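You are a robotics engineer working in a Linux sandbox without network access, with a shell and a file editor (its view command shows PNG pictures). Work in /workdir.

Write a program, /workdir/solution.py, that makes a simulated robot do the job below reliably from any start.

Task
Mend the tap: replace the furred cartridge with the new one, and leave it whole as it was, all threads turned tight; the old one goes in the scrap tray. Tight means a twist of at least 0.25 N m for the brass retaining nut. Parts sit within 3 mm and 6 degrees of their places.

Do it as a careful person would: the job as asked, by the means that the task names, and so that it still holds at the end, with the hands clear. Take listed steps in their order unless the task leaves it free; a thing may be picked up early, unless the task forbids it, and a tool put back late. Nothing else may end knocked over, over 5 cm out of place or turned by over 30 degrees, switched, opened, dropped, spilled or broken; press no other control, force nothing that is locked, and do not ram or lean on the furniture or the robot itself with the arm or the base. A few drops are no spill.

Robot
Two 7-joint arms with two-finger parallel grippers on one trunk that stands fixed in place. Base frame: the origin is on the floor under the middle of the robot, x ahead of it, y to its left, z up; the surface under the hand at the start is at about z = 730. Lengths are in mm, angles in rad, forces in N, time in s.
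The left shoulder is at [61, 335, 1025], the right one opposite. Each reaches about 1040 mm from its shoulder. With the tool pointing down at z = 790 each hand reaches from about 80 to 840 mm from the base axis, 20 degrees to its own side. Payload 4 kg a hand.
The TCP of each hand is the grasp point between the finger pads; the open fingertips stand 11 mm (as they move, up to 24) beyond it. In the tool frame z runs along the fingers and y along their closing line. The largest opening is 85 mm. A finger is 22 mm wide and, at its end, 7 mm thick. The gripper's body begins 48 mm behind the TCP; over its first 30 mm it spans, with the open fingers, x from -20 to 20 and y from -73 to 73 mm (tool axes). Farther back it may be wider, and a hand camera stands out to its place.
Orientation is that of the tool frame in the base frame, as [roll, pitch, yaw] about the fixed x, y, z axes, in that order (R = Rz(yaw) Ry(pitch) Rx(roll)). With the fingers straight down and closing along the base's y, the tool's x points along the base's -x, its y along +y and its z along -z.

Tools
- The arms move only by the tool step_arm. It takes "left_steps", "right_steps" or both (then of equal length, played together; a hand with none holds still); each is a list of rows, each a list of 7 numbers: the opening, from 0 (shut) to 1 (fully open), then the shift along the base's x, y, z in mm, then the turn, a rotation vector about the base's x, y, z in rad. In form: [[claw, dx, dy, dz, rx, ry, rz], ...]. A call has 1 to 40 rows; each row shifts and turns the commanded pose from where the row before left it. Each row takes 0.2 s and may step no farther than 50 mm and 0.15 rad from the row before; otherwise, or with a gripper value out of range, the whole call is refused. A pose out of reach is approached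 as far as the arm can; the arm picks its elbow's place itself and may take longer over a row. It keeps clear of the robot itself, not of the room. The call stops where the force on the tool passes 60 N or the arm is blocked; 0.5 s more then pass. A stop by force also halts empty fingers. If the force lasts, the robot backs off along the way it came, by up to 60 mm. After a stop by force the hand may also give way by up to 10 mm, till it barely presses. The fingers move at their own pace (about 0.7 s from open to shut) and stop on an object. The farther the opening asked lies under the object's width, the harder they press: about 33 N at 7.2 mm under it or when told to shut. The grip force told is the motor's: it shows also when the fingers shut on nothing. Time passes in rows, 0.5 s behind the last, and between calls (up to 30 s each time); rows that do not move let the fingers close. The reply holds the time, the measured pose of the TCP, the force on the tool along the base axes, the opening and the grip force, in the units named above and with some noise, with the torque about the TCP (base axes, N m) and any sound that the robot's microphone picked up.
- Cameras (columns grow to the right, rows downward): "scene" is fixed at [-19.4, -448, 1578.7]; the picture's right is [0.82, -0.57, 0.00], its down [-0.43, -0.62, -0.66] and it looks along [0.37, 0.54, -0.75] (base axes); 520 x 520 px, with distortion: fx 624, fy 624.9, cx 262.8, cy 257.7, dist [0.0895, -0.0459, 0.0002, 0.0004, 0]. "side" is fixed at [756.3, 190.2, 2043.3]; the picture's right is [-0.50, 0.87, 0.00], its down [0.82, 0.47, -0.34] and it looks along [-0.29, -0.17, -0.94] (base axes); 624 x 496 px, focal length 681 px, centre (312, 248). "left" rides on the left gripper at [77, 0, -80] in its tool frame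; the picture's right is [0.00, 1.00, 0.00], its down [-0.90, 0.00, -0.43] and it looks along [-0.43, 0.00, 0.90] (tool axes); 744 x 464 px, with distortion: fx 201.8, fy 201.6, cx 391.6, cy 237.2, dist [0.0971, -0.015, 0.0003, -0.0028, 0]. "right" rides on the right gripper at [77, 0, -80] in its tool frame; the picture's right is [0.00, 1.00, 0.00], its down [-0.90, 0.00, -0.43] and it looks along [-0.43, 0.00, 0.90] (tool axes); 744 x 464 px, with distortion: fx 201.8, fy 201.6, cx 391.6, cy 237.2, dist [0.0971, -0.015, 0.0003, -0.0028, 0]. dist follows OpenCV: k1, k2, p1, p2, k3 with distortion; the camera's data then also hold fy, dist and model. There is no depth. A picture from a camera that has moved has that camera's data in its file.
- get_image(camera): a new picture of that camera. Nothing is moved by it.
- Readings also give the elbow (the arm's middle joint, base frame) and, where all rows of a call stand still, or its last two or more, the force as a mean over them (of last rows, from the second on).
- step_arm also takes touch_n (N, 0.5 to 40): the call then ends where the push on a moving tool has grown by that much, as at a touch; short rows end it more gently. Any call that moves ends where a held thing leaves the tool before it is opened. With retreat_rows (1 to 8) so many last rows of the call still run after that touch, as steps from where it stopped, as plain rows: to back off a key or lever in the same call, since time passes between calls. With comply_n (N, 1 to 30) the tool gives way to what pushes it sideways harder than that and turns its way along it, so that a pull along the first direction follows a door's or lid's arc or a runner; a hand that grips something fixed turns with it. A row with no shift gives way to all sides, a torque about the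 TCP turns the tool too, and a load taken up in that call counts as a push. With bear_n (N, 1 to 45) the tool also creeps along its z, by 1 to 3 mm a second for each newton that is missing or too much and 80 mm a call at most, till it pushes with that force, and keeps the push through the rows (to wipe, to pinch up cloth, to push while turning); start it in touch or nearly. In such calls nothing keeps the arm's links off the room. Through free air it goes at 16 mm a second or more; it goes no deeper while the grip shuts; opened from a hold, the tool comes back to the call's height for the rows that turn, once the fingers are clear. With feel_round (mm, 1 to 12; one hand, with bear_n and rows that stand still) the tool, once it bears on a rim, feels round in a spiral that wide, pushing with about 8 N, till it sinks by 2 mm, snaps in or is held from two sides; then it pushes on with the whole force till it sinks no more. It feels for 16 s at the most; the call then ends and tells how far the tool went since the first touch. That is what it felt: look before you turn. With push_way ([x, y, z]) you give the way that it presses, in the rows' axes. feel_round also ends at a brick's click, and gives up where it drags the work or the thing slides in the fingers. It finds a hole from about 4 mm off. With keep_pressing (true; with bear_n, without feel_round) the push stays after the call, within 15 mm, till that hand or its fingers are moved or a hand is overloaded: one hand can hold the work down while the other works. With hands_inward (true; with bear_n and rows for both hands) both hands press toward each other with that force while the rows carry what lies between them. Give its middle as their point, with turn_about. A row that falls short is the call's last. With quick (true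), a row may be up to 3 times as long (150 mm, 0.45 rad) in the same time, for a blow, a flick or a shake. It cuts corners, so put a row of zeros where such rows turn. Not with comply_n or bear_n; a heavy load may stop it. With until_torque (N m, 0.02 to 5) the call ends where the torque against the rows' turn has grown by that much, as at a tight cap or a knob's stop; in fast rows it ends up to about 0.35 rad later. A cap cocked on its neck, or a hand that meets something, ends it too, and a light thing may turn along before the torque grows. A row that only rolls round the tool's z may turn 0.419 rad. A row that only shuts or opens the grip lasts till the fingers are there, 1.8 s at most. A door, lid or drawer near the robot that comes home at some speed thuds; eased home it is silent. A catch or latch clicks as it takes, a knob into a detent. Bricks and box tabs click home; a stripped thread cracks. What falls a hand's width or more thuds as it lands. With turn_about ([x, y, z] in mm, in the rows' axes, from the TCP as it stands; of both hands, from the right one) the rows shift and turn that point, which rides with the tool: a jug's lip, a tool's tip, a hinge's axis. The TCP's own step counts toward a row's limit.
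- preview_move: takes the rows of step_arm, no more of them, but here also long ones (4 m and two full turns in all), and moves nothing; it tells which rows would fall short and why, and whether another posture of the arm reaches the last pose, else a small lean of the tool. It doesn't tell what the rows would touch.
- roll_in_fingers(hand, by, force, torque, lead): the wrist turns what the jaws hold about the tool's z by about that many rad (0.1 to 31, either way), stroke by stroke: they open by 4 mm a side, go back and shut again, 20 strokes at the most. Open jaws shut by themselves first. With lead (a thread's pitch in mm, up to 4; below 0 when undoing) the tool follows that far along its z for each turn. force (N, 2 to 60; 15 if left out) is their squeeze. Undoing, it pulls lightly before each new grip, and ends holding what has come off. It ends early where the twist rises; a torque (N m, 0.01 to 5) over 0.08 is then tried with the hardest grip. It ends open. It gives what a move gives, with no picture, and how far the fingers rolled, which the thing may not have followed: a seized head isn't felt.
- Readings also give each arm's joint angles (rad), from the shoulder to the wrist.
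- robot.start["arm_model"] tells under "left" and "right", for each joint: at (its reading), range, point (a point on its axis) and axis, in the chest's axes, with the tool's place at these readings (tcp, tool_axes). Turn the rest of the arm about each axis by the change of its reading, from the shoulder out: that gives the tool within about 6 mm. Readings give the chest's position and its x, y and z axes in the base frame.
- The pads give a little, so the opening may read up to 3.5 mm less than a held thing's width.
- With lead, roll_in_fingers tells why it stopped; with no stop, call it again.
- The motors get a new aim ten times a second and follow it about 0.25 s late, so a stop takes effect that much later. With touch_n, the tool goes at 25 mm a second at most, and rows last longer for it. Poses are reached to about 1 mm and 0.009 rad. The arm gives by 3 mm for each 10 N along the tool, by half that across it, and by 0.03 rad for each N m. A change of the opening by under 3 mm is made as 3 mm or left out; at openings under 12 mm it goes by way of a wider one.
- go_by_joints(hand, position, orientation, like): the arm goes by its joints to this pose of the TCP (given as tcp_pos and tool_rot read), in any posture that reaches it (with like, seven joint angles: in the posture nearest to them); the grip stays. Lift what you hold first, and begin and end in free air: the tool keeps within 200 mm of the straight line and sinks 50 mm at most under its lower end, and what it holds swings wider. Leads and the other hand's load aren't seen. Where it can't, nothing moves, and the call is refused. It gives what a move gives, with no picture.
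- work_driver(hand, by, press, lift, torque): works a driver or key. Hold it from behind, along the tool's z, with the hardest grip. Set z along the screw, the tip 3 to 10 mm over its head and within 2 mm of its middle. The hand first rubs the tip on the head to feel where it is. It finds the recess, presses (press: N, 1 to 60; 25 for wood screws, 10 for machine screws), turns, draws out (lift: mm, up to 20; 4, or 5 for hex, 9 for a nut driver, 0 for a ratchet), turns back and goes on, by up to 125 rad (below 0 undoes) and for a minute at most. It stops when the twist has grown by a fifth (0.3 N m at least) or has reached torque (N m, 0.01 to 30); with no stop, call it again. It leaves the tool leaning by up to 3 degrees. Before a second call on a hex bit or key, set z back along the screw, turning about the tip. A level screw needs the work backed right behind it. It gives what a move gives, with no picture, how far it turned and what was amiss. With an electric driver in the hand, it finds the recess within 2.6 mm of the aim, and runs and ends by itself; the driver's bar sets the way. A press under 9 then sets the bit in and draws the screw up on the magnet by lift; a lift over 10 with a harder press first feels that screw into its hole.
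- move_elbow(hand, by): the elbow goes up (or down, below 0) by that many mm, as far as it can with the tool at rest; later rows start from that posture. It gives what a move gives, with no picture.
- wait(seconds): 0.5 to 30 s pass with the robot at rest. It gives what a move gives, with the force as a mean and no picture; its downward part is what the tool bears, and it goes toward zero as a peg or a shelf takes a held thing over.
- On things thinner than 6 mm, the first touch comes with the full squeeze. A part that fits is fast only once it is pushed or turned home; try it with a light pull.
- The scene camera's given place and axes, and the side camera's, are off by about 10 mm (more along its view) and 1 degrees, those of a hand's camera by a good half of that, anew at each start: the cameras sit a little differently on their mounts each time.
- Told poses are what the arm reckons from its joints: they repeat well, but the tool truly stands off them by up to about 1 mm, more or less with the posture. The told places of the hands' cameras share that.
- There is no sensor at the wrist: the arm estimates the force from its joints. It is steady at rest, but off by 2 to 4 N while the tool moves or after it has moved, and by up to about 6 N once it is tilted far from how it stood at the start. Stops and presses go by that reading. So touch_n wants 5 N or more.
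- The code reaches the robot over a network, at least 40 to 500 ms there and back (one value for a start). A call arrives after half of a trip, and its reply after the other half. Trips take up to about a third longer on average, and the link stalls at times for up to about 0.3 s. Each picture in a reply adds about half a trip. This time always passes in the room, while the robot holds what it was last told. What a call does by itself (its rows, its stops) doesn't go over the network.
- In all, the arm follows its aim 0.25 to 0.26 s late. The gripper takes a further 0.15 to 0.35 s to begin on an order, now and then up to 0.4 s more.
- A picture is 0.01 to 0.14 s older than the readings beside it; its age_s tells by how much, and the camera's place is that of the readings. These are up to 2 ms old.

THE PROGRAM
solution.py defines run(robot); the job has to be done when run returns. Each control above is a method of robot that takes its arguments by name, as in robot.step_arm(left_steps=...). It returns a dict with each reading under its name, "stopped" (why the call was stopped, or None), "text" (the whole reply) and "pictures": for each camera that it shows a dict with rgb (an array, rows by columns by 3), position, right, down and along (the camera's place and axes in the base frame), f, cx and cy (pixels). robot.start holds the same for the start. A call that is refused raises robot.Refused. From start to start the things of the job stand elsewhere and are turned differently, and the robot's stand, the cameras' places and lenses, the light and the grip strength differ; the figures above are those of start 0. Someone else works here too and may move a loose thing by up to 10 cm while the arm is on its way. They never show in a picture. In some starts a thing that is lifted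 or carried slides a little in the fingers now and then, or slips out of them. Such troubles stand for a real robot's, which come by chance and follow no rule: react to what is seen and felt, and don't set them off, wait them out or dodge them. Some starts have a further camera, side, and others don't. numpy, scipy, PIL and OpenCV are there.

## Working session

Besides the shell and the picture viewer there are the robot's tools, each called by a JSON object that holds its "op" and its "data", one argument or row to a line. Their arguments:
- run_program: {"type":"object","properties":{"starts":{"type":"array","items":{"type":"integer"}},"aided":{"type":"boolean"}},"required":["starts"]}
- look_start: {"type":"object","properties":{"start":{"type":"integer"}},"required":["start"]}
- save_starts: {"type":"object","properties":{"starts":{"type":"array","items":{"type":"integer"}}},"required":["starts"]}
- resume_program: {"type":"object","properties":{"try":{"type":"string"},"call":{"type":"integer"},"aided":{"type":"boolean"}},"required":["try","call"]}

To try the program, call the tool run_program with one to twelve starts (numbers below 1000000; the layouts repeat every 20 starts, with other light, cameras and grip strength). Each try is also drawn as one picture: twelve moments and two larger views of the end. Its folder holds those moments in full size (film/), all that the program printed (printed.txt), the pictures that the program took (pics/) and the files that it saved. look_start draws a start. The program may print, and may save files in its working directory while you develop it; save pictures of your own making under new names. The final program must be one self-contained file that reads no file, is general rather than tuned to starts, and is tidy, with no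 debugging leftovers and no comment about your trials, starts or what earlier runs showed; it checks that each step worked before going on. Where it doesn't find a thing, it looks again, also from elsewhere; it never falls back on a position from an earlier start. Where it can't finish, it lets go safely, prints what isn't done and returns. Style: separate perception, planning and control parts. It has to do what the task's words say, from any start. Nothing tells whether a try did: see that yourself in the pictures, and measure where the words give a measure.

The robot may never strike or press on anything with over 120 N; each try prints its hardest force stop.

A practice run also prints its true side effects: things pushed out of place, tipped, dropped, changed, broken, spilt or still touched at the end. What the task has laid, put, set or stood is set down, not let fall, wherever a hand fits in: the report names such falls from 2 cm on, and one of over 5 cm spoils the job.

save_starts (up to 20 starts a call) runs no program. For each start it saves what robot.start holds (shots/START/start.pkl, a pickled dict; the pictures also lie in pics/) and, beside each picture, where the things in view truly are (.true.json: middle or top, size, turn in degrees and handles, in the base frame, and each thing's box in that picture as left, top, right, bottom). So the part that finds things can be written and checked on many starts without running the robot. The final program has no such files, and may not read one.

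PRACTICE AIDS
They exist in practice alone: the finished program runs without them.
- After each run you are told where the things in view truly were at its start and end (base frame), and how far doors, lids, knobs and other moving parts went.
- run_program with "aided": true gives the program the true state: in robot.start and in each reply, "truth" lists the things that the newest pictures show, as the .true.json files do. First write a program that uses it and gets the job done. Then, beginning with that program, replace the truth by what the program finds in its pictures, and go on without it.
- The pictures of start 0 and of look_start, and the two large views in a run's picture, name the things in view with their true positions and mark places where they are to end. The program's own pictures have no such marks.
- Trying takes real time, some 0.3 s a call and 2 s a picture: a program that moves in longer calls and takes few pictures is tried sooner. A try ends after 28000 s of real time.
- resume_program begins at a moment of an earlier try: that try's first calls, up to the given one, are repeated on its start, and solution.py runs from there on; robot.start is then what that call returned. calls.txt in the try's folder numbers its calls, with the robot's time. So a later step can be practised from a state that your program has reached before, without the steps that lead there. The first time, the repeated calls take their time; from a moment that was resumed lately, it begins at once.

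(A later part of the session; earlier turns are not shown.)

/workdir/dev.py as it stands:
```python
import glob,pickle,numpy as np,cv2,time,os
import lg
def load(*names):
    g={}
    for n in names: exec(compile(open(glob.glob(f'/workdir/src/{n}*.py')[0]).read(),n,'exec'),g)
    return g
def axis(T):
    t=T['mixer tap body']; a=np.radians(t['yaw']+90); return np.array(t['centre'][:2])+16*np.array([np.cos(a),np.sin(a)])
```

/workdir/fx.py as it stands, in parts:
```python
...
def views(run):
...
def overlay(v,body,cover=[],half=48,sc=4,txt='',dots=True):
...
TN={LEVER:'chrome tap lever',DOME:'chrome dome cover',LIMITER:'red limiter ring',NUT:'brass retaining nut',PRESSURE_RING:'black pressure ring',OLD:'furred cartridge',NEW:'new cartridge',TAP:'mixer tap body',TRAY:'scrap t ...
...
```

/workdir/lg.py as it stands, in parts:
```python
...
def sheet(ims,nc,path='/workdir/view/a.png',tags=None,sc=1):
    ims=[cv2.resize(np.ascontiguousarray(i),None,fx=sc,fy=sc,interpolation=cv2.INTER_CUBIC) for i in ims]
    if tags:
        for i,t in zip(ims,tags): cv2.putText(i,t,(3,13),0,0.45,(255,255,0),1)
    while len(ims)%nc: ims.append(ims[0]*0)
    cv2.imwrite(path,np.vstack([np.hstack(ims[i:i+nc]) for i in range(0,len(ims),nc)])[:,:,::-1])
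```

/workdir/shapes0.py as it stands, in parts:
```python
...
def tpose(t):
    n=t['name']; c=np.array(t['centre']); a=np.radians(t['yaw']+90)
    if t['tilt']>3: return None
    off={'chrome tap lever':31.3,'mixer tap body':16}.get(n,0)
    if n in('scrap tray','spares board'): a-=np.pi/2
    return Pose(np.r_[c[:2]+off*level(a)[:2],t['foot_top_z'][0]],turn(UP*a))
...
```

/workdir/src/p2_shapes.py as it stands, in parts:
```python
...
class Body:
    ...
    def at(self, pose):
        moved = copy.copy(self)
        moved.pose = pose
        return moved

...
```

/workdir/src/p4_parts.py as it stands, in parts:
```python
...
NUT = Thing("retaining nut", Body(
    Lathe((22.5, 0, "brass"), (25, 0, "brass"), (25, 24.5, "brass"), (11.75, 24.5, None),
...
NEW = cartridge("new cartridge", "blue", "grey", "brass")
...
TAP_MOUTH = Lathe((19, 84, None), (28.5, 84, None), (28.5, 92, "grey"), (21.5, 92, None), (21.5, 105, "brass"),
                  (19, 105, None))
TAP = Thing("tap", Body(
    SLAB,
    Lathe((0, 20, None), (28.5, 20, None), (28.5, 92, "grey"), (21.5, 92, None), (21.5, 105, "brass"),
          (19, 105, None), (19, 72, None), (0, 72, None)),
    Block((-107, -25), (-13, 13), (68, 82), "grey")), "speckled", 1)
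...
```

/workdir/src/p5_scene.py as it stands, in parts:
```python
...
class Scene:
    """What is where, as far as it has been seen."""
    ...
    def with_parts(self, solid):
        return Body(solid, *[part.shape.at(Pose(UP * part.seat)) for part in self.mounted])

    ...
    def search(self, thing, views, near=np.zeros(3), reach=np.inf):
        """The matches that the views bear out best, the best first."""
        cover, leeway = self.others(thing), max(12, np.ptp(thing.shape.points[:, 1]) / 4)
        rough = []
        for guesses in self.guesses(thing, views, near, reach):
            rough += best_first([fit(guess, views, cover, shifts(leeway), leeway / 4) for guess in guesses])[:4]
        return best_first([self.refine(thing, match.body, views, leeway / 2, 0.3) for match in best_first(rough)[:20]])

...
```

```bash
cd /workdir; grep -E "^(\*|!!|cpu)" runs/021_start29/out.txt | cut -c1-170
```

```text
* search tap ['e0.33 c0.76 [ 525. -121.  799.]'] err [-0.8 -0.7 -0.5] tilt 0/0 35s
* search scrap tray ['e0.53 c0.98 [ 549. -428.  739.]'] err [0.  1.7 0. ] tilt 0/0 10s
* search spares board ['e0.85 c0.96 [512. 152. 734.]'] err [-1.2 -1.3  0. ] tilt 0/0 5s
* search new cartridge ['e0.39 c0.64 [372. 126. 757.]'] err [-1.1  0.3  0. ] tilt 0/0 48s
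* plan lever right [ 522. -121.  895.] [ 0.    0.   -0.66] -> [ 542. -258.  730.] 0 True 0.1s
* follow tap True e0.43 c0.82 e0.44 c0.82 err [-1.8 -0.8 -0.5] tilt 0/0 0s
* follow tap True e0.36 c0.74 e0.44 c0.75 err [-0.6  0.9 -0.5] tilt 0/0 0s
* plan lever right [ 522. -119.  895.] [-0.02 -0.01 -0.66] -> [ 542. -258.  730.] 0 True 0.1s
* held lever e0.49 c0.67 e0.43 c0.73 moved [-0.  -0.   1.4] 0.2deg err [-0.3  1.3 -0.4] tilt 1/1
* plan dome cover right [ 524. -119.  850.] [-0.    0.   -0.66] -> [591.  48. 730.] 0 True 0.1s
* follow tap True e0.44 c0.83 e0.53 c0.84 err [-1.7 -1.4 -0.5] tilt 0/0 0s
* follow tap True e0.53 c0.67 e0.68 c0.60 err [-0.2  0.1 -0.5] tilt 0/0 0s
* plan dome cover right [ 525. -120.  850.] [-0.    0.   -0.66] -> [591.  48. 730.] 0 True 0.1s
* held dome cover e0.64 c0.52 e0.65 c0.52 moved [0. 0. 0.] 0.0deg err [-0.4  0.3 -0.4] tilt 0/0
* plan limiter ring right [ 531. -120.  876.] [ 0.  0. -0.] -> [501.  18. 730.] 0 True 0.1s
* follow tap True e0.45 c0.68 e0.42 c0.63 err [-1.4  0.2 -0.5] tilt 0/0 0s
* plan limiter ring right [ 530. -120.  876.] [ 0.  0. -0.] -> [501.  18. 730.] 0 True 0.1s
* held limiter ring e0.59 c0.72 e0.62 c0.72 moved [0.  0.  0.7] 0.0deg err [0.4 0.  1.1] tilt 0/0
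* plan retaining nut right [ 530. -120.  851.] [ 0.  0. -0.] -> [363. -45. 730.] 0 True 0.1s
* follow tap True e0.45 c0.68 e0.41 c0.65 err [-1.   0.2 -0.5] tilt 0/0 0s
* plan retaining nut right [ 530. -120.  851.] [ 0.  0. -0.] -> [363. -45. 730.] 0 True 0.1s
* held retaining nut e0.55 c0.76 e0.72 c0.79 moved [-1.3 -0.  -0.9] 2.5deg err [-1.1  0.3 -0.3] tilt 2/2
* plan pressure ring right [ 530. -120.  864.] [ 0.  0. -0.] -> [ 399. -222.  730.] 0 True 0.1s
* follow tap True e0.47 c0.75 e0.45 c0.73 err [-2.3  0.3 -0.5] tilt 0/0 0s
* plan pressure ring right [ 530. -120.  864.] [ 0.  0. -0.] -> [ 399. -222.  730.] 0 True 0.1s
* held pressure ring e0.66 c0.77 e0.66 c0.77 moved [ 0.   0.  -0.5] 0.0deg err [-1.6 -0.1 -0.3] tilt 0/0
* plan furred cartridge right [ 530. -120.  867.] [ 0.  0. -0.] -> [ 549. -428.  734.] 0 True 0.1s
* follow tap True e0.47 c0.77 e0.44 c0.72 err [-2.3 -0.3 -0.5] tilt 0/0 0s
* plan furred cartridge right [ 530. -120.  867.] [ 0.  0. -0.] -> [ 549. -428.  734.] 0 True 0.1s
* held furred cartridge e0.53 c0.66 e0.58 c0.65 moved [ 0.  0. -0.] 0.0deg err [-3.1  0.3 -0.8] tilt 0/0
* follow scrap tray True  e0.43 c0.74 err [0.  0.3 0. ] tilt 0/0 0s
* follow furred cartridge True  e0.56 c0.79 err [-0.6 -0.1  0. ] tilt 0/0 0s
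* plan new cartridge left [372. 126. 795.] [ 0.  0. -0.] -> [ 530. -120.  802.] 0 True 0.1s
* follow new cartridge True  e0.67 c0.65 err [-1.8  0.2  0. ] tilt 0/0 0s
* plan new cartridge left [371. 126. 795.] [ 0.  0. -0.] -> [ 530. -120.  802.] 0 True 0.1s
* follow tap True e0.36 c0.71 e0.38 c0.79 err [-2.  -0.2 -0.5] tilt 0/0 0s
* held new cartridge e0.51 c0.80 e0.52 c0.79 moved [0.  0.  0.1] 0.0deg err [-4.6  0.1 -0.6] tilt 0/0
* follow tap True e0.36 c0.72 e0.38 c0.79 err [-2.3 -0.5 -0.5] tilt 0/0 0s
* held new cartridge e0.51 c0.80 e0.52 c0.79 moved [0.  0.  0.1] 0.0deg err [-4.6 -0.6 -0. ] tilt 0/0
* follow tap True e0.37 c0.73 e0.39 c0.79 err [-2.2 -0.5 -0.5] tilt 0/0 0s
* held new cartridge e0.50 c0.80 e0.52 c0.79 moved [ 0.   0.  -0.1] 0.0deg err [-4.3 -0.6 -0.3] tilt 0/0
* follow tap True e0.38 c0.72 e0.39 c0.79 err [-2.4 -0.6 -0.5] tilt 0/0 0s
* held new cartridge e0.50 c0.79 e0.52 c0.78 moved [0.  0.  0.1] 0.0deg err [-4.6 -0.5 -0.4] tilt 0/0
!! Trying again: the new cartridge does not go onto the tap
* search new cartridge ['e0.56 c0.52 [424.  19. 757.]'] err [-2.5  0.2  0. ] tilt 0/0 5s
* search new cartridge ['e0.55 c0.60 [426.  19. 757.]'] err [-1.2  0.2  0. ] tilt 0/0 3s
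* examine new cartridge True e0.66 c0.61 err [0.1 0.5 4.3] tilt 2/0
* plan new cartridge left [427.  20. 799.] [ 0. -0. -0.] -> [ 530. -121.  802.] 0 True 0.1s
* follow new cartridge True  e0.68 c0.59 err [-0.  -0.   4.3] tilt 2/0 0s
* plan new cartridge left [427.  19. 799.] [ 0. -0. -0.] -> [ 530. -121.  802.] 0 True 0.1s
* follow tap True e0.36 c0.72 e0.37 c0.75 err [-2.1 -0.4 -0.5] tilt 0/0 0s
* held new cartridge e0.50 c0.74 e0.53 c0.78 moved [0. 0. 0.] 0.0deg err [-2.2 -0.1  4. ] tilt 0/2
* follow tap True e0.36 c0.71 e0.36 c0.75 err [-2.2 -0.4 -0.5] tilt 0/0 0s
* held new cartridge e0.42 c0.73 e0.51 c0.80 moved [-2.4 -0.  -3.4] 1.2deg err [-4.  -0.7 -0.1] tilt 1/0
* follow tap True e0.49 c0.75 e0.49 c0.72 err [-3.4 -0.7 -0.5] tilt 0/0 0s
* seated new cartridge True e0.63 c0.74 [0.  0.  0.1] [802.0, 881.0]
* plan pressure ring left [ 399. -222.  755.] [ 0.  0. -0.] -> [ 529. -121.  839.] 0 True 0.1s
* follow pressure ring True  e0.70 c0.73 err [-2.2 -0.3 -0.2] tilt 0/0 0s
* plan pressure ring left [ 399. -222.  755.] [ 0.  0. -0.] -> [ 529. -121.  839.] 0 True 0.1s
* follow tap True e0.43 c0.69 e0.46 c0.68 err [-3.3 -0.6 -0.5] tilt 0/0 0s
* held pressure ring e0.64 c0.88 e0.66 c0.88 moved [0.  0.  0.2] 0.0deg err [-1.5  0.  -0.1] tilt 0/0
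* follow tap True e0.47 c0.76 e0.47 c0.72 err [-3.9 -0.9 -0.5] tilt 0/0 0s
* seated pressure ring True e0.41 c0.77 [ 0.   0.  -0.5] [839.0, 847.0]
* plan retaining nut left [363. -45. 755.] [ 0.  0. -0.] -> [ 528. -121.  826.] 0 True 0.1s
* follow retaining nut True  e0.80 c0.91 err [-1.4 -1.2  0.2] tilt 0/0 0s
* plan retaining nut left [363. -46. 755.] [ 0.  0. -0.] -> [ 528. -121.  826.] 0 True 0.1s
* follow tap True e0.42 c0.63 e0.44 c0.64 err [-3.3 -1.1 -0.5] tilt 0/0 0s
* held retaining nut e0.79 c0.88 e0.83 c0.88 moved [0.  0.  0.1] 0.0deg err [-1.8 -0.3  0.1] tilt 0/0
* follow tap True e0.50 c0.66 e0.47 c0.62 err [-2.4 -0.2 -0.5] tilt 0/0 0s
* seated retaining nut True e0.49 c0.67 [ 0.   0.  -2.2] [826.0, 851.0]
* plan limiter ring left [501.  18. 755.] [ 0.  0. -0.] -> [ 530. -121.  851.] 0 True 0.1s
* follow limiter ring True  e0.52 c0.77 err [-0.4 -0.9  0.5] tilt 0/0 0s
* plan limiter ring left [499.  17. 755.] [ 0.  0. -0.] -> [ 530. -121.  851.] 0 True 0.1s
* follow tap True e0.46 c0.68 e0.56 c0.72 err [-2.7 -0.3 -0.5] tilt 0/0 0s
* held limiter ring e0.57 c0.83 e0.62 c0.84 moved [0.  0.  0.7] 0.0deg err [-0.8  0.1  0.5] tilt 0/0
* follow tap True e0.47 c0.67 e0.47 c0.63 err [-2.8 -0.3 -0.5] tilt 0/0 0s
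* seated limiter ring True e0.44 c0.64 [0.  0.  1.1] [851.0, 860.0]
* plan dome cover left [591.  48. 761.] [-1.05 -0.    0.  ] -> [ 529. -122.  822.] 0 True 0.1s
* follow dome cover True  e0.79 c0.35 err [-1.4  0.4  0. ] tilt 0/0 0s
* plan dome cover left [591.  49. 761.] [-1.05 -0.    0.  ] -> [ 529. -122.  822.] 0 True 0.1s
* follow tap True e0.43 c0.65 e0.56 c0.69 err [-2.8 -0.2 -0.5] tilt 0/0 0s
* held dome cover e0.76 c0.42 e0.81 c0.42 moved [0.  0.  0.2] 0.0deg err [-2.2  0.2  0.2] tilt 0/0
* follow tap True e0.52 c0.83 e0.54 c0.83 err [-2.2 -0.2 -0.5] tilt 0/0 0s
* seated dome cover True e0.63 c0.87 [ 0.   0.  -0.5] [822.0, 867.0]
* plan lever right [ 542. -258.  755.] [0. 0. 0.] -> [ 572. -261.  730.] 0 False 0.1s
* follow lever True  e0.79 c0.63 err [-0.1 -0.1 -1. ] tilt 0/0 0s
* plan lever right [ 543. -258.  755.] [0.04 0.   0.  ] -> [ 530. -121.  868.] 0 True 0.0s
* follow tap True e0.45 c0.76 e0.57 c0.73 err [-1.   0.3 -0.5] tilt 0/0 0s
* held lever e0.65 c0.67 e0.65 c0.68 moved [0.  0.  0.1] 0.1deg err [-0.8  0.2 -1.1] tilt 0/0
* follow tap True e0.47 c0.87 e0.50 c0.90 err [-1.1  0.9 -0.5] tilt 0/0 0s
* seated lever True e0.56 c0.92 [-0.  -0.2 -0.4] [868.0, 894.0]
!! The tap is mended.
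cpu 130.452685985
```

```bash
cd /workdir; grep -n "preview" runs/021_start20/out.txt | head -3 | cut -c1-330;  grep -c "preview" runs/021_start20/out.txt; grep -B16 -m1 "!!" runs/021_start20/out.txt | cut -c1-190; grep -A9 -m1 "insert/sight$" runs/021_start29/out.txt | cut -c1-190
```

```text
241:  #215 preview right hand would fall short: row 7, 8, 9 (row 7: the arm would meet the other arm; short by 43.0 mm and 0.209 rad; another posture of the arm reaches the last pose)
242:  #216 preview right hand would fall short: row 7, 8, 9, 10, 11, 12, 13, 14, 15, 16, 17, 18 (row 7: the arm would meet the other arm; short by 43.0 mm and 0.209 rad; another posture of the arm reaches the last pose)
243:  #217 preview right hand would fall short: row 7, 8, 9, 10, 11, 12, 13, 14, 15, 16, 17, 18 (row 7: the arm would meet the other arm; short by 43.0 mm and 0.209 rad; another posture of the arm reaches the last pose)
300
  #31 t85 take r [421.7, -20.0, 894.8] F [-1.3, 0.2, -0.5] Tz -0.13 op 38.0   
  #32 pic6 take/look/picture
  #33 t86 take/pull r [421.8, -20.0, 894.8] F [-1.3, 0.5, -5.7] Tz -0.13 op 38.0   
  #34 t86 take/pull r [421.8, -20.0, 894.8] F [-2.0, 1.0, -12.9] Tz -0.13 op 38.0   
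  #35 t87 take/pull r [421.9, -20.0, 894.9] F [-3.7, 1.3, -19.1] Tz -0.13 op 38.0   
  #36 t88 take/pull r [421.9, -20.0, 895.0] F [-4.0, 2.0, -23.2] Tz -0.15 op 38.0   
  #37 t90 take/pull r [421.5, -20.3, 903.3] F [0.2, 1.3, 1.2] Tz -0.09 op 38.0  pop 
  #38 t92 take r [422.6, -19.7, 923.4] F [-1.9, 0.3, -3.5] Tz -0.09 op 38.0   
  #39 t94 take/release_tap l [384.5, 146.9, 951.3] F [0.7, 2.2, 1.2] Tz -0.19 op 0.0   
  #40 t97 take/release_tap/send_home/travel l [480.9, 334.2, 1079.8] F [2.0, -0.2, 1.9] Tz -0.26 op 0.0   
  #41 t98 take/release_tap/send_home l [480.6, 335.1, 1079.9] F [2.3, 0.3, 2.0] Tz -0.2 op 0.0   
  #42 t105 set_down/travel r [292.9, -111.4, 780.6] F [2.0, 1.8, 0.4] Tz 0.4 op 38.0   
  #43 pic7 set_down/look/picture
* held lever e0.43 c0.78 e0.47 c0.75 moved [-0.   0.  -6.4] 2.9deg err [ 0.7 -0.9 -7.5] tilt 0/0
  #44 t106 set_down r [293.7, -110.7, 774.4] F [2.2, 1.6, -0.1] Tz 0.4 op 38.0   
  #45 t108 set_down r [293.1, -109.9, 756.5] F [2.3, 1.1, 3.5] Tz 0.49 op 38.0   
!! Trying again: the lever did not come to rest where it should
```

```bash
cd /workdir; grep "preview" runs/021_start20/out.txt | sed -e 's/.*preview//' -e 's/row [0-9, ]*//g' -e 's/short by.*//' | sort | uniq -c; cat > t23.py <<'E'
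from fx import *
P=views('019_start29'); ims=[]
S=Scene()
for tag,m in (('lifted off furred cartridge',None),('over tap new cartridge',[]),('seated new cartridge',[NEW]),('seated black pressure ring',[NEW,PRESSURE_RING]),('seated brass retaining nut',[NEW,PRESSURE_RING,NUT])):
    if m is None: continue
    if not m: tag='parked furred cartridge'
    p=[q for q in P if q['tag']==tag][0]; S.mounted=m; t=tpose(p['T'][TN[TAP]]); b=S.with_parts(TAP_MOUTH).at(t)
    ims.append(overlay(p['view'],b,half=48,sc=4,txt=tag)); ims.append(overlay(p['view'],b,half=48,sc=4,dots=False))
Q=views('019_start20')
for tag in ('staged new cartridge','lying2 new cartridge'):
    p=[q for q in Q if q['tag']==tag][0]; c=np.array(p['T'][TN[NEW]]['centre']); S=Scene(); S.top=S.top+1; S.bodies[TAP]=TAP.shape
    b=S.search(NEW,[p['view']],c,20)[0].body; ims+=[overlay(p['view'],b,half=64,sc=3,txt=tag),overlay(p['view'],b,half=64,sc=3,dots=False)]
lg.sheet(ims[0:8:2]+ims[1:8:2]+ims[8:],4)
E
OMP_NUM_THREADS=1 python t23.py
```

```text
    300  right hand would fall short: (: the arm would meet the other arm; 
```

View /workdir/view/a.png

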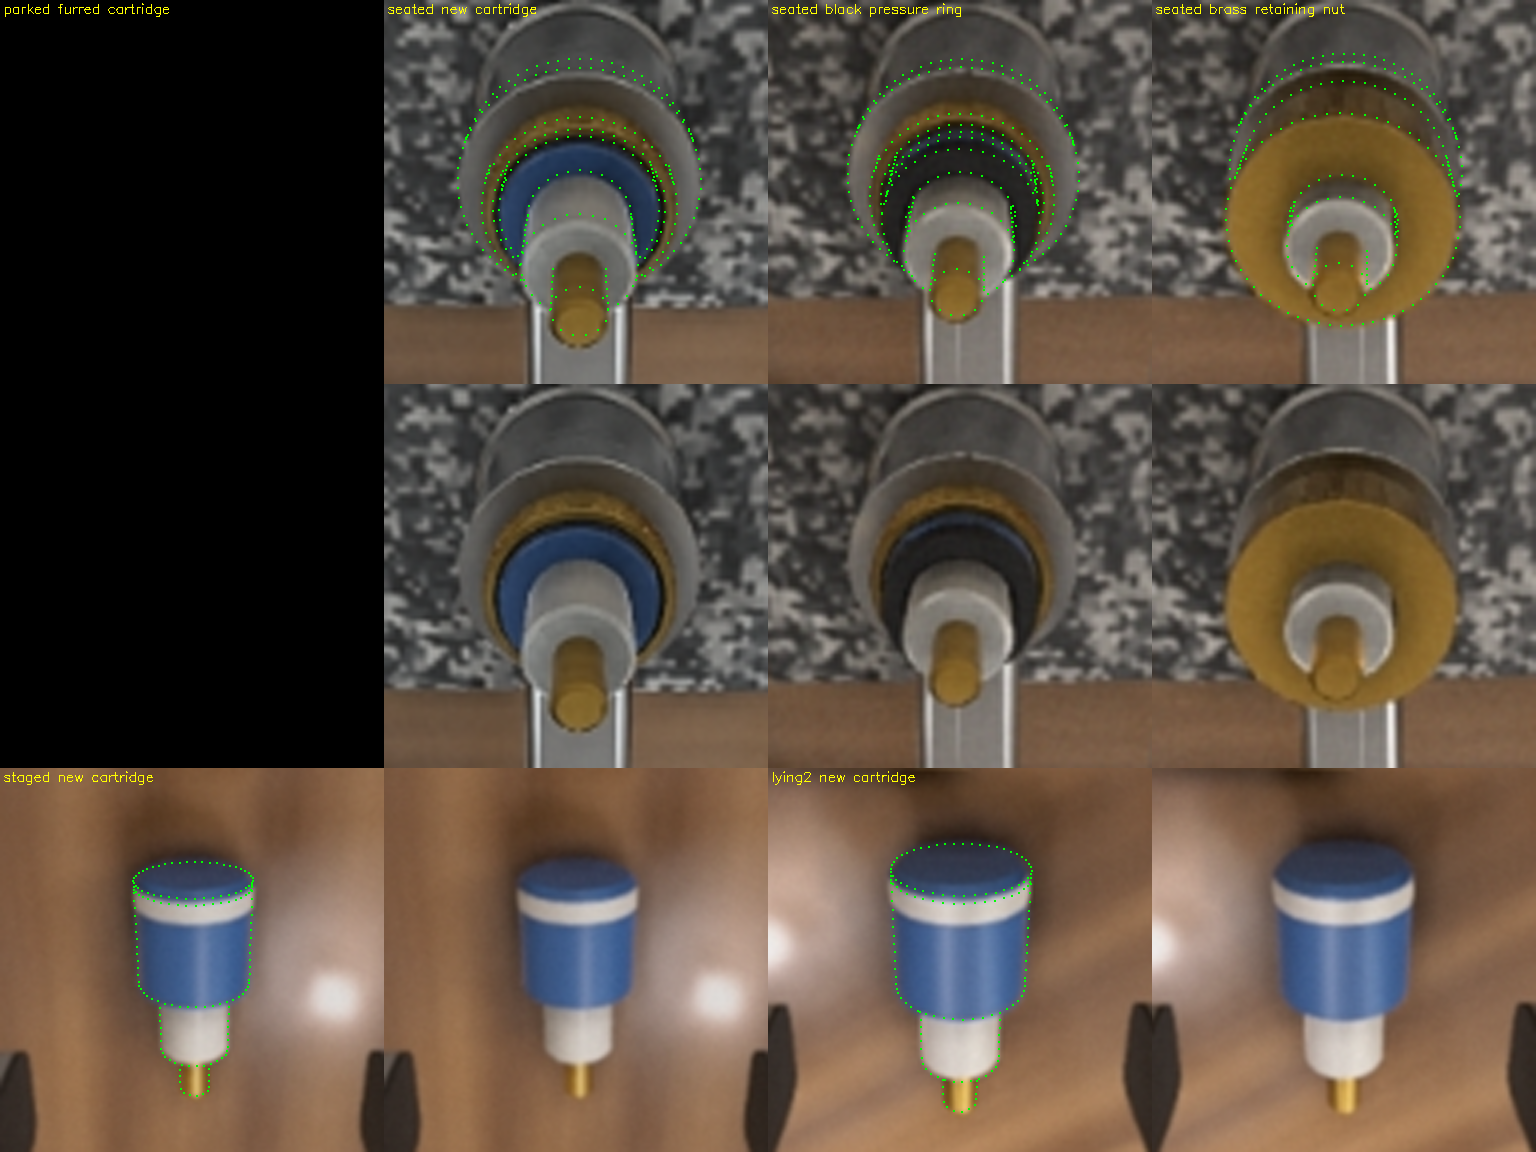

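```bash
cd /workdir; ls; wc -l src/*; cat mk.sh; cat src/p0_head.py src/p1_camera.py src/p2_shapes.py
```

```text
__pycache__
aided1.py
aided2.py
aided3.py
chk.py
cols.pkl
dev.py
exp1.py
exp2.py
exp3_body.py
fx.py
lg.py
lib0.py
mk.sh
mont.py
mounts.pkl
mounts2.pkl
o1.txt
o2.txt
o3.txt
pics
runs
shapes0.py
shots
solution.py
spy.py
src
src_old
start0
t1.py
t10.py
t11.py
t12.py
t13.py
t14.py
t15.py
t16.py
t17.py
t18.py
t19.py
t2.py
t20.py
t21.py
t22.py
t23.py
t3.py
t4.py
t5.py
t6.py
t7.py
t8.py
t9.py
view
   72 src/p0_head.py
   78 src/p1_camera.py
  192 src/p2_shapes.py
   74 src/p3_fit.py
   60 src/p4_parts.py
  200 src/p5_scene.py
  169 src/p6_plan.py
  119 src/p7_arm.py
  357 src/p8_job.py
 1321 total
#!/bin/bash
cd /workdir
{ for f in src/p*.py; do cat $f; echo; echo; done; for f in "$@"; do cat $f; done; } | python -c "import sys;print(sys.stdin.read().rstrip())" > solution.py
python -c "import solution"
import copy
import functools
import itertools
from dataclasses import dataclass, replace

import cv2
import numpy as np
from scipy.spatial.transform import Rotation

UP = np.array([0.0, 0.0, 1.0])
OPEN = 85.0
FLIP = np.diag([1.0, -1.0, -1.0])
NO_POINTS = np.zeros((0, 3))


def turn(vector):
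    """Rotation matrix (or matrices) of a rotation vector (or vectors)."""
    return Rotation.from_rotvec(np.asarray(vector, float)).as_matrix()


def turn_between(old, new):
    return Rotation.from_matrix(new @ old.T).as_rotvec()


def wrap(angle):
    return (angle + np.pi) % (2 * np.pi) - np.pi


def heading(vector):
    return np.arctan2(vector[1], vector[0])


def level(angle):
    """The level unit vector with that heading."""
    return np.array([np.cos(angle), np.sin(angle), 0.0])


class Pose:
    """A frame: its origin and, as columns, its axes."""

    def __init__(self, pos=(0, 0, 0), rot=np.eye(3)):
        self.pos, self.rot = np.array(pos, float), rot

    def __matmul__(self, inner):
        return Pose(self.outward(inner.pos), self.rot @ inner.rot)

    def inverse(self):
        return Pose(-self.pos @ self.rot, self.rot.T)

    def outward(self, points):
        return points @ self.rot.T + self.pos

    def inward(self, points):
        return (points - self.pos) @ self.rot

    def shifted(self, shift):
        return Pose(self.pos + shift, self.rot)

    def raised(self, height):
        return self.shifted(UP * height)


def attitude(yaw, swing=np.zeros(3)):
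    """Tool axes: fingers down, camera toward `yaw`, and all that swung about a level axis."""
    return turn(swing) @ turn(UP * yaw) @ FLIP


def yaw_and_swing(rot):
    """The inverse of `attitude`."""
    swing = np.cross(-UP, rot[:, 2])
    swing *= np.arccos(np.clip(-rot[2, 2], -1, 1)) / max(np.linalg.norm(swing), 1e-9)
    return heading(turn(-swing) @ rot[:, 0]), swing
# Brightness, red against green and blue against green (logarithms, the table's wood being 0): mean, spread.
COLOURS = {
    "wood": ((0.0, 0.0, 0.0), (0.6, 0.07, 0.07)),
    "board": ((0.25, -0.03, -0.11), (0.25, 0.04, 0.05)),
    "grey": ((0.3, -0.22, 0.22), (0.7, 0.08, 0.08)),
    "black": ((-1.3, -0.18, 0.18), (0.45, 0.14, 0.14)),
    "red": ((-1.0, 0.65, 0.12), (0.7, 0.25, 0.15)),
    "blue": ((-0.5, -0.5, 0.58), (0.7, 0.16, 0.18)),
    "brass": ((-0.2, 0.05, -0.6), (0.9, 0.2, 0.25)),
    "olive": ((-0.5, -0.11, -0.08), (0.5, 0.06, 0.08)),
}


class View:
    """One picture with its lens, the camera's pose, the table's colour in it and what hides part of it."""

    def __init__(self, picture, camera, wood=None, cover=()):
        self.camera, self.eye, self.wood, self.cover = camera, camera.pos, wood, list(cover)
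        self.rgb, self.layers = picture["rgb"].astype(np.float32), {}
        self.focal = np.array([picture["f"], picture.get("fy", picture["f"])])
        self.centre = np.array([picture["cx"], picture["cy"]])
        self.dist = np.array(picture.get("dist", np.zeros(5)), float)

    def project(self, points):
        """Pixels (column, row) of points; what is out of sight lands far outside."""
        inner = self.camera.inward(points)
        depth = np.maximum(inner[..., 2], 1e-3)
        x, y = inner[..., 0] / depth, inner[..., 1] / depth
        r2 = x * x + y * y
        k1, k2, p1, p2, k3 = self.dist
        gain = 1 + r2 * (k1 + r2 * (k2 + r2 * k3))
        u = x * gain + 2 * p1 * x * y + p2 * (r2 + 2 * x * x)
        v = y * gain + 2 * p2 * x * y + p1 * (r2 + 2 * y * y)
        pixels = np.stack([u, v], -1) * self.focal + self.centre
        pixels[r2 > 4.5] = -1e4
        return pixels

    def shows(self, points, cover):
        """Which points lie in the picture and behind none of those bodies."""
        pixels = self.project(points)
        seen = np.all((pixels > 0) & (pixels < np.array(self.rgb.shape[1::-1]) - 1), -1)
        rays = self.eye - points
        ends = self.eye - 25 * rays / np.linalg.norm(rays, axis=-1, keepdims=True)
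        for body in cover + self.cover:
            seen[seen] = ~body.hides(points[seen], ends[seen])
        return seen

    def layer(self, kind, blur=0.0):
        """A picture of how well each pixel has a colour, is "speckled", or lies on "edges" (by doubled angle)."""
        if (kind, blur) in self.layers:
            return self.layers[kind, blur]
        if blur:
            layer = smooth(self.layer(kind), blur)
        elif kind in COLOURS:
            tones = np.log((smooth(self.rgb, 0.6) + 6) / (self.wood + 6))
            mean, spread = COLOURS[kind]
            off = (tones @ np.array([[0, 1, 0], [1, -1, -1], [0, 0, 1]]) - mean) / spread
            layer = 1 / (1 + (np.sum(off ** 2, 2) / 4) ** 2)
        else:
            tones = smooth(np.log(self.rgb + 30), 0.6)
            across, down = (cv2.Sobel(tones, -1, *way, scale=1 / 8) for way in ((1, 0), (0, 1)))
            edges = np.dstack([(across ** 2 - down ** 2).sum(2), 2 * (across * down).sum(2)])
            energy = smooth((across ** 2 + down ** 2).sum(2), 2.5)
            if kind == "edges":
                layer = edges / (2 * energy + 0.002)[..., None]
            else:
                corners = energy - np.linalg.norm(smooth(edges, 2.5), axis=2)
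                layer = self.layer("grey") * corners / (corners + 0.005)
        self.layers[kind, blur] = layer.astype(np.float32)
        return self.layers[kind, blur]

    def sample(self, image, points):
        """The values of an image where a two-dimensional array of points is seen; 0 outside."""
        return cv2.remap(image, self.project(points).astype(np.float32), None, cv2.INTER_LINEAR)


def smooth(image, blur):
    return cv2.GaussianBlur(image, (0, 0), blur)
class Lathe:
    """A solid of revolution about z. Each corner (r, z, colour) gives the colour of the face after it."""

    FINE, MARGIN = 4, 40

    def __init__(self, *corners):
        self.corners = corners
        outline = np.array([corner[:2] for corner in corners], float) + [0, self.MARGIN]
        columns, rows = ((outline.max(0) + self.MARGIN) * self.FINE).astype(int)
        inside = cv2.fillPoly(np.zeros((rows, columns), np.uint8), [np.round(outline * self.FINE).astype(np.int32)], 1)
        self.depths = (cv2.distanceTransform(1 - inside, cv2.DIST_L2, 5)
                       - cv2.distanceTransform(inside, cv2.DIST_L2, 5)) / self.FINE
        radii, heights = np.array([corner[:2] for corner in corners]).T
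        self.box = Block(*[(-radii.max(), radii.max())] * 2, (heights.min(), heights.max()))

    def distance(self, points):
        """From the surface, below 0 inside; no more than about MARGIN is told."""
        rows = np.clip((points[..., 2] + self.MARGIN) * self.FINE + 0.5, 0, self.depths.shape[0] - 1)
        columns = np.minimum(np.hypot(points[..., 0], points[..., 1]) * self.FINE + 0.5, self.depths.shape[1] - 1)
        return self.depths[rows.astype(int), columns.astype(int)]

    def hides(self, starts, ends):
        """Which of these lines of sight pass through it."""
        enter, leave = self.box.crossing(starts, ends)
        hidden = enter < leave
        shares = np.linspace(enter[hidden], leave[hidden], 40)[..., None]
        hidden[hidden] = self.distance(starts[hidden] + shares * (ends - starts)[hidden]).min(0) < -0.3
        return hidden

    def skin(self):
        """Points all over the surface."""
        rings = []
        for (r, z, _), (r2, z2, _) in zip(self.corners, self.corners[1:] + self.corners[:1]):
            for share in np.arange(0, 1, 12 / np.hypot(r2 - r, z2 - z)):
                rings.append(circle(r + share * (r2 - r), z + share * (z2 - z), 8))
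        return np.concatenate(rings)

    def marks(self, eye):
        edges, ways, dots, colours = [], [], [NO_POINTS], []
        bearing, away = heading(eye), np.hypot(eye[0], eye[1])
        for (r, z, colour), (r2, z2, _) in zip(self.corners, self.corners[1:] + self.corners[:1]):
            if r > 0:
                edges += [circle(r, z, 2.5)]
                ways += [np.cross(UP, edges[-1]) / r]
            if r == r2 and z2 > z and away > r:
                heights = np.arange(z + 1.5, z2 - 1, 2.5)[:, None]
                for angle in bearing + np.arccos(r / away) * np.array([-1, 1]):
                    edges += [r * level(angle) + heights * UP]
                    ways += [np.tile(UP, (len(heights), 1))]
            if colour:
                count = int((r + r2) * np.hypot(r2 - r, z2 - z) / 8) + 1
                angles, share = np.arange(count) * 2.4, np.linspace(0.25, 0.75, count)
                radii = r + share * (r2 - r)
                dots += [np.c_[radii * np.cos(angles), radii * np.sin(angles), z + share * (z2 - z)]]
                colours += [colour] * count
        return np.concatenate(edges), np.concatenate(ways), np.concatenate(dots), colours


class Block:
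    """A box that spans the given ranges of x, y and z; `colour` is that of its top and bottom."""

    def __init__(self, xs, ys, zs, colour=None):
        self.low, self.high = np.sort(np.array([xs, ys, zs], float)).T
        self.colour = colour

    def distance(self, points):
        beyond = np.maximum(self.low - points, points - self.high)
        return np.linalg.norm(np.maximum(beyond, 0), axis=-1) + np.minimum(beyond.max(-1), 0)

    def crossing(self, starts, ends):
        """The shares of their length at which these lines enter and leave the box."""
        ways = ends - starts + 1e-9
        near, far = (self.low + 0.3 - starts) / ways, (self.high - 0.3 - starts) / ways
        return np.minimum(near, far).max(-1, initial=0), np.maximum(near, far).min(-1, initial=1)

    def hides(self, starts, ends):
        return np.less(*self.crossing(starts, ends))

    def skin(self):
        spans = [np.linspace(a, b, int((b - a) / 10) + 2) for a, b in zip(self.low, self.high)]
        points = np.stack(np.meshgrid(*spans), -1).reshape(-1, 3)
        return points[self.distance(points) > -0.1]

    def marks(self, eye):
        edges, ways = [], []
        for axis, corner in itertools.product(range(3), itertools.product(*zip(self.low, self.high))):
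            if corner[axis] == self.low[axis]:
                along = np.arange(1.5, self.high[axis] - self.low[axis] - 1, 2.0)[:, None]
                edges += [corner + along * np.eye(3)[axis]]
                ways += [np.tile(np.eye(3)[axis], (len(along), 1))]
        spans = [np.linspace(a, b, int((b - a) ** 0.5) + 2)[1:-1] for a, b in zip(self.low[:2], self.high[:2])]
        dots = np.concatenate([level_grid(*spans, z).reshape(-1, 3) for z in (self.low[2], self.high[2])])
        dots = dots if self.colour else NO_POINTS
        return np.concatenate(edges), np.concatenate(ways), dots, [self.colour] * len(dots)


class Wires:
    """Straight edges without a solid."""

    def __init__(self, lines):
        self.lines = lines

    def hides(self, starts, ends):
        return np.zeros(len(starts), bool)

    def skin(self):
        return self.lines.reshape(-1, 3)

    def marks(self, eye):
        edges = [np.linspace(a, b, int(np.linalg.norm(b - a) / 1.5) + 2)[1:-1] for a, b in self.lines]
        ways = [np.tile((b - a) / np.linalg.norm(b - a), (len(line), 1)) for (a, b), line in zip(self.lines, edges)]
        return np.concatenate(edges), np.concatenate(ways), NO_POINTS, []


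def circle(radius, height, spacing):
    angles = np.linspace(0, 2 * np.pi, int(2 * np.pi * radius / spacing) + 1, endpoint=False)
    return np.c_[radius * np.cos(angles), radius * np.sin(angles), np.full_like(angles, height)]


def level_grid(xs, ys, height):
    x, y = np.meshgrid(xs, ys, indexing="ij")
    return np.stack([x, y, np.full_like(x, height)], -1)


class Body:
    """Solids, or other bodies, together at a pose."""

    def __init__(self, *solids):
        self.solids, self.pose = solids, Pose()
        self.points = np.concatenate([solid.skin() for solid in solids])

    def at(self, pose):
        moved = copy.copy(self)
        moved.pose = pose
        return moved

    def moved(self, frame):
        return self.at(frame @ self.pose)

    def stood(self, spot):
        """Shifted to rest on a level surface at that spot."""
        return self.at(self.pose.shifted(spot - [*self.middle()[:2], self.skin()[:, 2].min()]))

    def distance(self, points):
        inner = self.pose.inward(points)
        return np.min([solid.distance(inner) for solid in self.solids], 0)

    def hides(self, starts, ends):
        starts, ends = self.pose.inward(starts), self.pose.inward(ends)
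        return np.any([solid.hides(starts, ends) for solid in self.solids], 0)

    def skin(self):
        return self.pose.outward(self.points)

    def middle(self):
        return self.pose.outward(self.points.mean(0))

    def tilt(self):
        return np.arccos(np.clip(self.pose.rot[2, 2], -1, 1))

    def marks(self, eye):
        """Points on edges with their directions, and points on faces with their colours."""
        shares = [solid.marks(self.pose.inward(eye)) for solid in self.solids]
        edges, ways, dots, colours = (np.concatenate(kind) for kind in zip(*shares))
        return self.pose.outward(edges), ways @ self.pose.rot.T, self.pose.outward(dots), colours


def fingertip(opening):
    """How far the fingertips stand beyond the TCP."""
    return np.sqrt(56.8 ** 2 - (opening / 2 - 5.44) ** 2) - 32.04


@functools.lru_cache
def hand_body(opening):
    """The gripper, its camera and the wrist, in the tool frame."""
    half, tip = opening / 2, fingertip(opening)
    solids = [Block((-20, 20), (-45 - opening / 3, 45 + opening / 3), (-100, -48)),
              Block((-42, 42), (-45, 45), (-330, -75)), Block((-58, -20), (-20, 20), (-100, -58)),
              Block((35, 100), (-16, 16), (-125, -74)), Block((35, 88), (-46, 46), (-185, -140))]
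    for side in (-1, 1):
        solids += [Block((-11, 11), (side * half, side * (half + 7)), (tip - 38, tip)),
                   Block((-16, 16), (side * half, side * (half + 24)), (-50, tip - 36))]
    return Body(*solids)


def finger_edges():
    """The edges of the wide open fingers that the hand's camera sees."""
    lines = np.array([[(11, 1.35, -37.5), (11, 1.35, -4)], [(11, 6.45, -37.5), (11, 6.45, -4)],
                      [(-11, 0, -37.5), (-11, 0, -4)], [(-7, 0, -0.3), (7, 0, -0.3)],
                      [(11, 1.4, -37.5), (11, 6.4, -37.5)], [(11, 0, -3.8), (11, 6.4, -3.8)],
                      [(-11, -0.5, -37.5), (-11, 2.6, -37.5)]]) + [0, OPEN / 2, fingertip(OPEN)]
    return Body(Wires(np.r_[lines, lines * [1, -1, 1]]))
```

```bash
cd /workdir; cat src/p3_fit.py src/p4_parts.py
```

```text
def shifts(reach, axes=np.eye(3)[:2]):
    """Freedoms of a fit: shifts along these axes, by default the level ones."""
    return [np.r_[axis * reach, 0, 0, 0] for axis in axes]


def turns(reach, axes=(UP,)):
    """Freedoms of a fit: turns about these axes, by default the upright one."""
    return [np.r_[0, 0, 0, axis * reach] for axis in axes]


def agreement(body, view, cover, changes, blur):
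    """How well the picture shows the body after each small change (shift, turn about its middle).

    Returns the sums over its edge points and over its face points, each with the weight of these points.
    """
    edges, ways, dots, colours = body.marks(view.eye)
    on_edge, on_face = np.split(view.shows(np.r_[edges, dots], cover + [body]), [len(edges)])
    rots, middle = turn(changes[:, 3:]).transpose(0, 2, 1), body.middle()

    def sample(kind, points):
        return view.sample(view.layer(kind, blur), (points - middle) @ rots + (middle + changes[:, None, :3]))

    sums = np.zeros((4, len(changes)))
    if on_edge.any():
        edges, ways = edges[on_edge], ways[on_edge]
        run = view.project(edges + ways) - view.project(edges)
        weights, angles = np.minimum(np.linalg.norm(run, axis=1), 1), 2 * np.arctan2(run[:, 1], run[:, 0])
        found = sample("edges", edges)
        sums[0] = -found[..., 0] @ (weights * np.cos(angles)) - found[..., 1] @ (weights * np.sin(angles))
        sums[1] = weights.sum()
    for colour in set(colours[on_face]):
        found = sample(colour, dots[on_face & (colours == colour)])
        sums[2] += found.sum(1)
        sums[3] += found.shape[1]
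    return sums


@dataclass
class Match:
    """A body as fitted to pictures, and how well its edges and its colours agree with them."""
    body: Body
    edges: float
    colours: float

    @property
    def merit(self):
        return self.edges * min(self.colours / 0.4, 1)


def best_first(matches):
    return sorted(matches, key=lambda match: -match.merit)


def fit(body, views, cover, freedoms, finest=0.1):
    """Search from coarse to fine for the pose near the body's own that the pictures bear out best.

    Each freedom is the largest change that is tried at first, either way; `finest` is the last step in mm.
    """
    freedoms = np.array(freedoms)
    count = 3 if len(freedoms) < 4 else 2
    grid = np.array(list(itertools.product(np.arange(-count, count + 1) / count, repeat=len(freedoms))))
    while True:
        changes, step = grid @ freedoms, np.linalg.norm(freedoms[:, :3], axis=1).max() / count
        sums = 0
        for view in views:
            pixels = step * view.focal[0] / np.linalg.norm(view.eye - body.middle())
            sums = sums + agreement(body, view, cover, changes, 0.7 * 2 ** max(0, round(np.log2(pixels))))
        edges, colours = sums[0] / (sums[1] + 10), sums[2] / (sums[3] + 3)
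        best = np.argmax(edges + 0.3 * colours - 1e-4 * np.sum(grid ** 2, 1))
        rot, middle = turn(changes[best, 3:]), body.middle()
        body = body.at(Pose(middle + changes[best, :3] - rot @ middle, rot) @ body.pose)
        if step < finest:
            return Match(body, edges[best], colours[best])
        freedoms = freedoms / 2
@dataclass(eq=False)
class Thing:
    """What is known beforehand of a thing. Its frame stands on its foot, z along its axis."""
    name: str
    shape: Body
    colour: str
    symmetry: int = 0           # how often a full turn about z shows it the same; 0 for a round thing
    tilts: tuple = (0.0,)       # the tilts of its axis at which it may come to rest
    seat: float = 0.0           # the height of its foot in the whole tap
    grips: tuple = ()           # where to take it, standing and lying: height above its foot, width
    proud: float = 0.0          # how far it stands above its seat until it is pressed or screwed home

    def rests(self):
        """A choice of the ways it may be turned at rest."""
        for tilt in self.tilts:
            span = 2 * np.pi / self.symmetry if self.symmetry else 2 * np.pi if 0 < tilt < np.pi else 0.1
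            yield from (turn(UP * yaw) @ turn([tilt, 0, 0]) for yaw in np.arange(0, span, np.pi / 6))


def ring(name, colour, inner, outer, height, seat):
    shape = Lathe((inner, 0, colour), (outer, 0, colour), (outer, height, colour), (inner, height, colour))
    return Thing(name, Body(shape), colour, 0, (0, np.pi / 2), seat, ((height / 2, 2 * outer),))


def cartridge(name, body, neck, spindle):
    shape = Lathe((0, 0, None), (17.6, 0, None), (17.6, 2, body), (17.6, 33.7, body), (11.2, 36.9, neck),
                  (11.2, 59, neck), (5, 59, spindle), (5, 75.3, spindle), (0, 78, None))
    return Thing(name, Body(shape), body, 0, (0, np.pi / 2), 72, ((49.5, 22.4), (18, 35)))


ANY_WAY = (0, np.pi / 2, np.pi)
LEVER = Thing("lever", Body(
    Lathe((5, 0, "grey"), (18.5, 0, "grey"), (18.5, 19.5, "grey"), (16, 23.5, "grey"), (0, 23.5, None),
          (0, 14, None), (5, 14, None)),
    Block((-82, -15), (-8.9, 8.9), (17.5, 24), "grey")), "grey", 1, ANY_WAY, 138, ((11, 38),), 1.5)
DOME = Thing("dome cover", Body(
    Lathe((26.5, 0, None), (29.1, 0, "grey"), (29.1, 34, "grey"), (24.3, 41.7, "grey"), (12.1, 44.1, None),
          (13.1, 42.1, "grey"), (22.8, 38.5, "grey"), (26.5, 31, "grey"))), "grey", 0, ANY_WAY, 92, ((20, 58),), 1.7)
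NUT = Thing("retaining nut", Body(
    Lathe((22.5, 0, "brass"), (25, 0, "brass"), (25, 24.5, "brass"), (11.75, 24.5, None),
          (11.75, 21.3, "brass"), (22.5, 21.3, "brass"))), "brass", 0, ANY_WAY, 96, ((13, 50),), 4.6)
LIMITER = ring("limiter ring", "red", 11.9, 15.4, 9, 121)
PRESSURE_RING = ring("pressure ring", "black", 12.1, 17.35, 7.5, 109)
OLD = cartridge("furred cartridge", "olive", "olive", "olive")
NEW = cartridge("new cartridge", "blue", "grey", "brass")
COVERS = (LEVER, DOME, LIMITER, NUT, PRESSURE_RING)     # from the top down

SLAB = Block((-74.5, 74.5), (-74.5, 74.5), (0, 20), "speckled")
TAP_MOUTH = Lathe((19, 84, None), (28.5, 84, None), (28.5, 92, "grey"), (21.5, 92, None), (21.5, 105, "brass"),
                  (19, 105, None))
TAP = Thing("tap", Body(
    SLAB,
    Lathe((0, 20, None), (28.5, 20, None), (28.5, 92, "grey"), (21.5, 92, None), (21.5, 105, "brass"),
          (19, 105, None), (19, 72, None), (0, 72, None)),
    Block((-107, -25), (-13, 13), (68, 82), "grey")), "speckled", 1)
TRAY = Thing("scrap tray", Body(
    Block((-62, 62), (-51.5, 51.5), (0, 4), "grey"),
    *[Block((62 * side, 64.5 * side), (-54, 54), (0, 28)) for side in (-1, 1)],
    *[Block((-64.5, 64.5), (51.5 * side, 54 * side), (0, 28)) for side in (-1, 1)]), "grey", 2)
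BOARD = Thing("spares board", Body(Block((-49.5, 49.5), (-49.5, 49.5), (0, 8), "board")), "board", 4)
```

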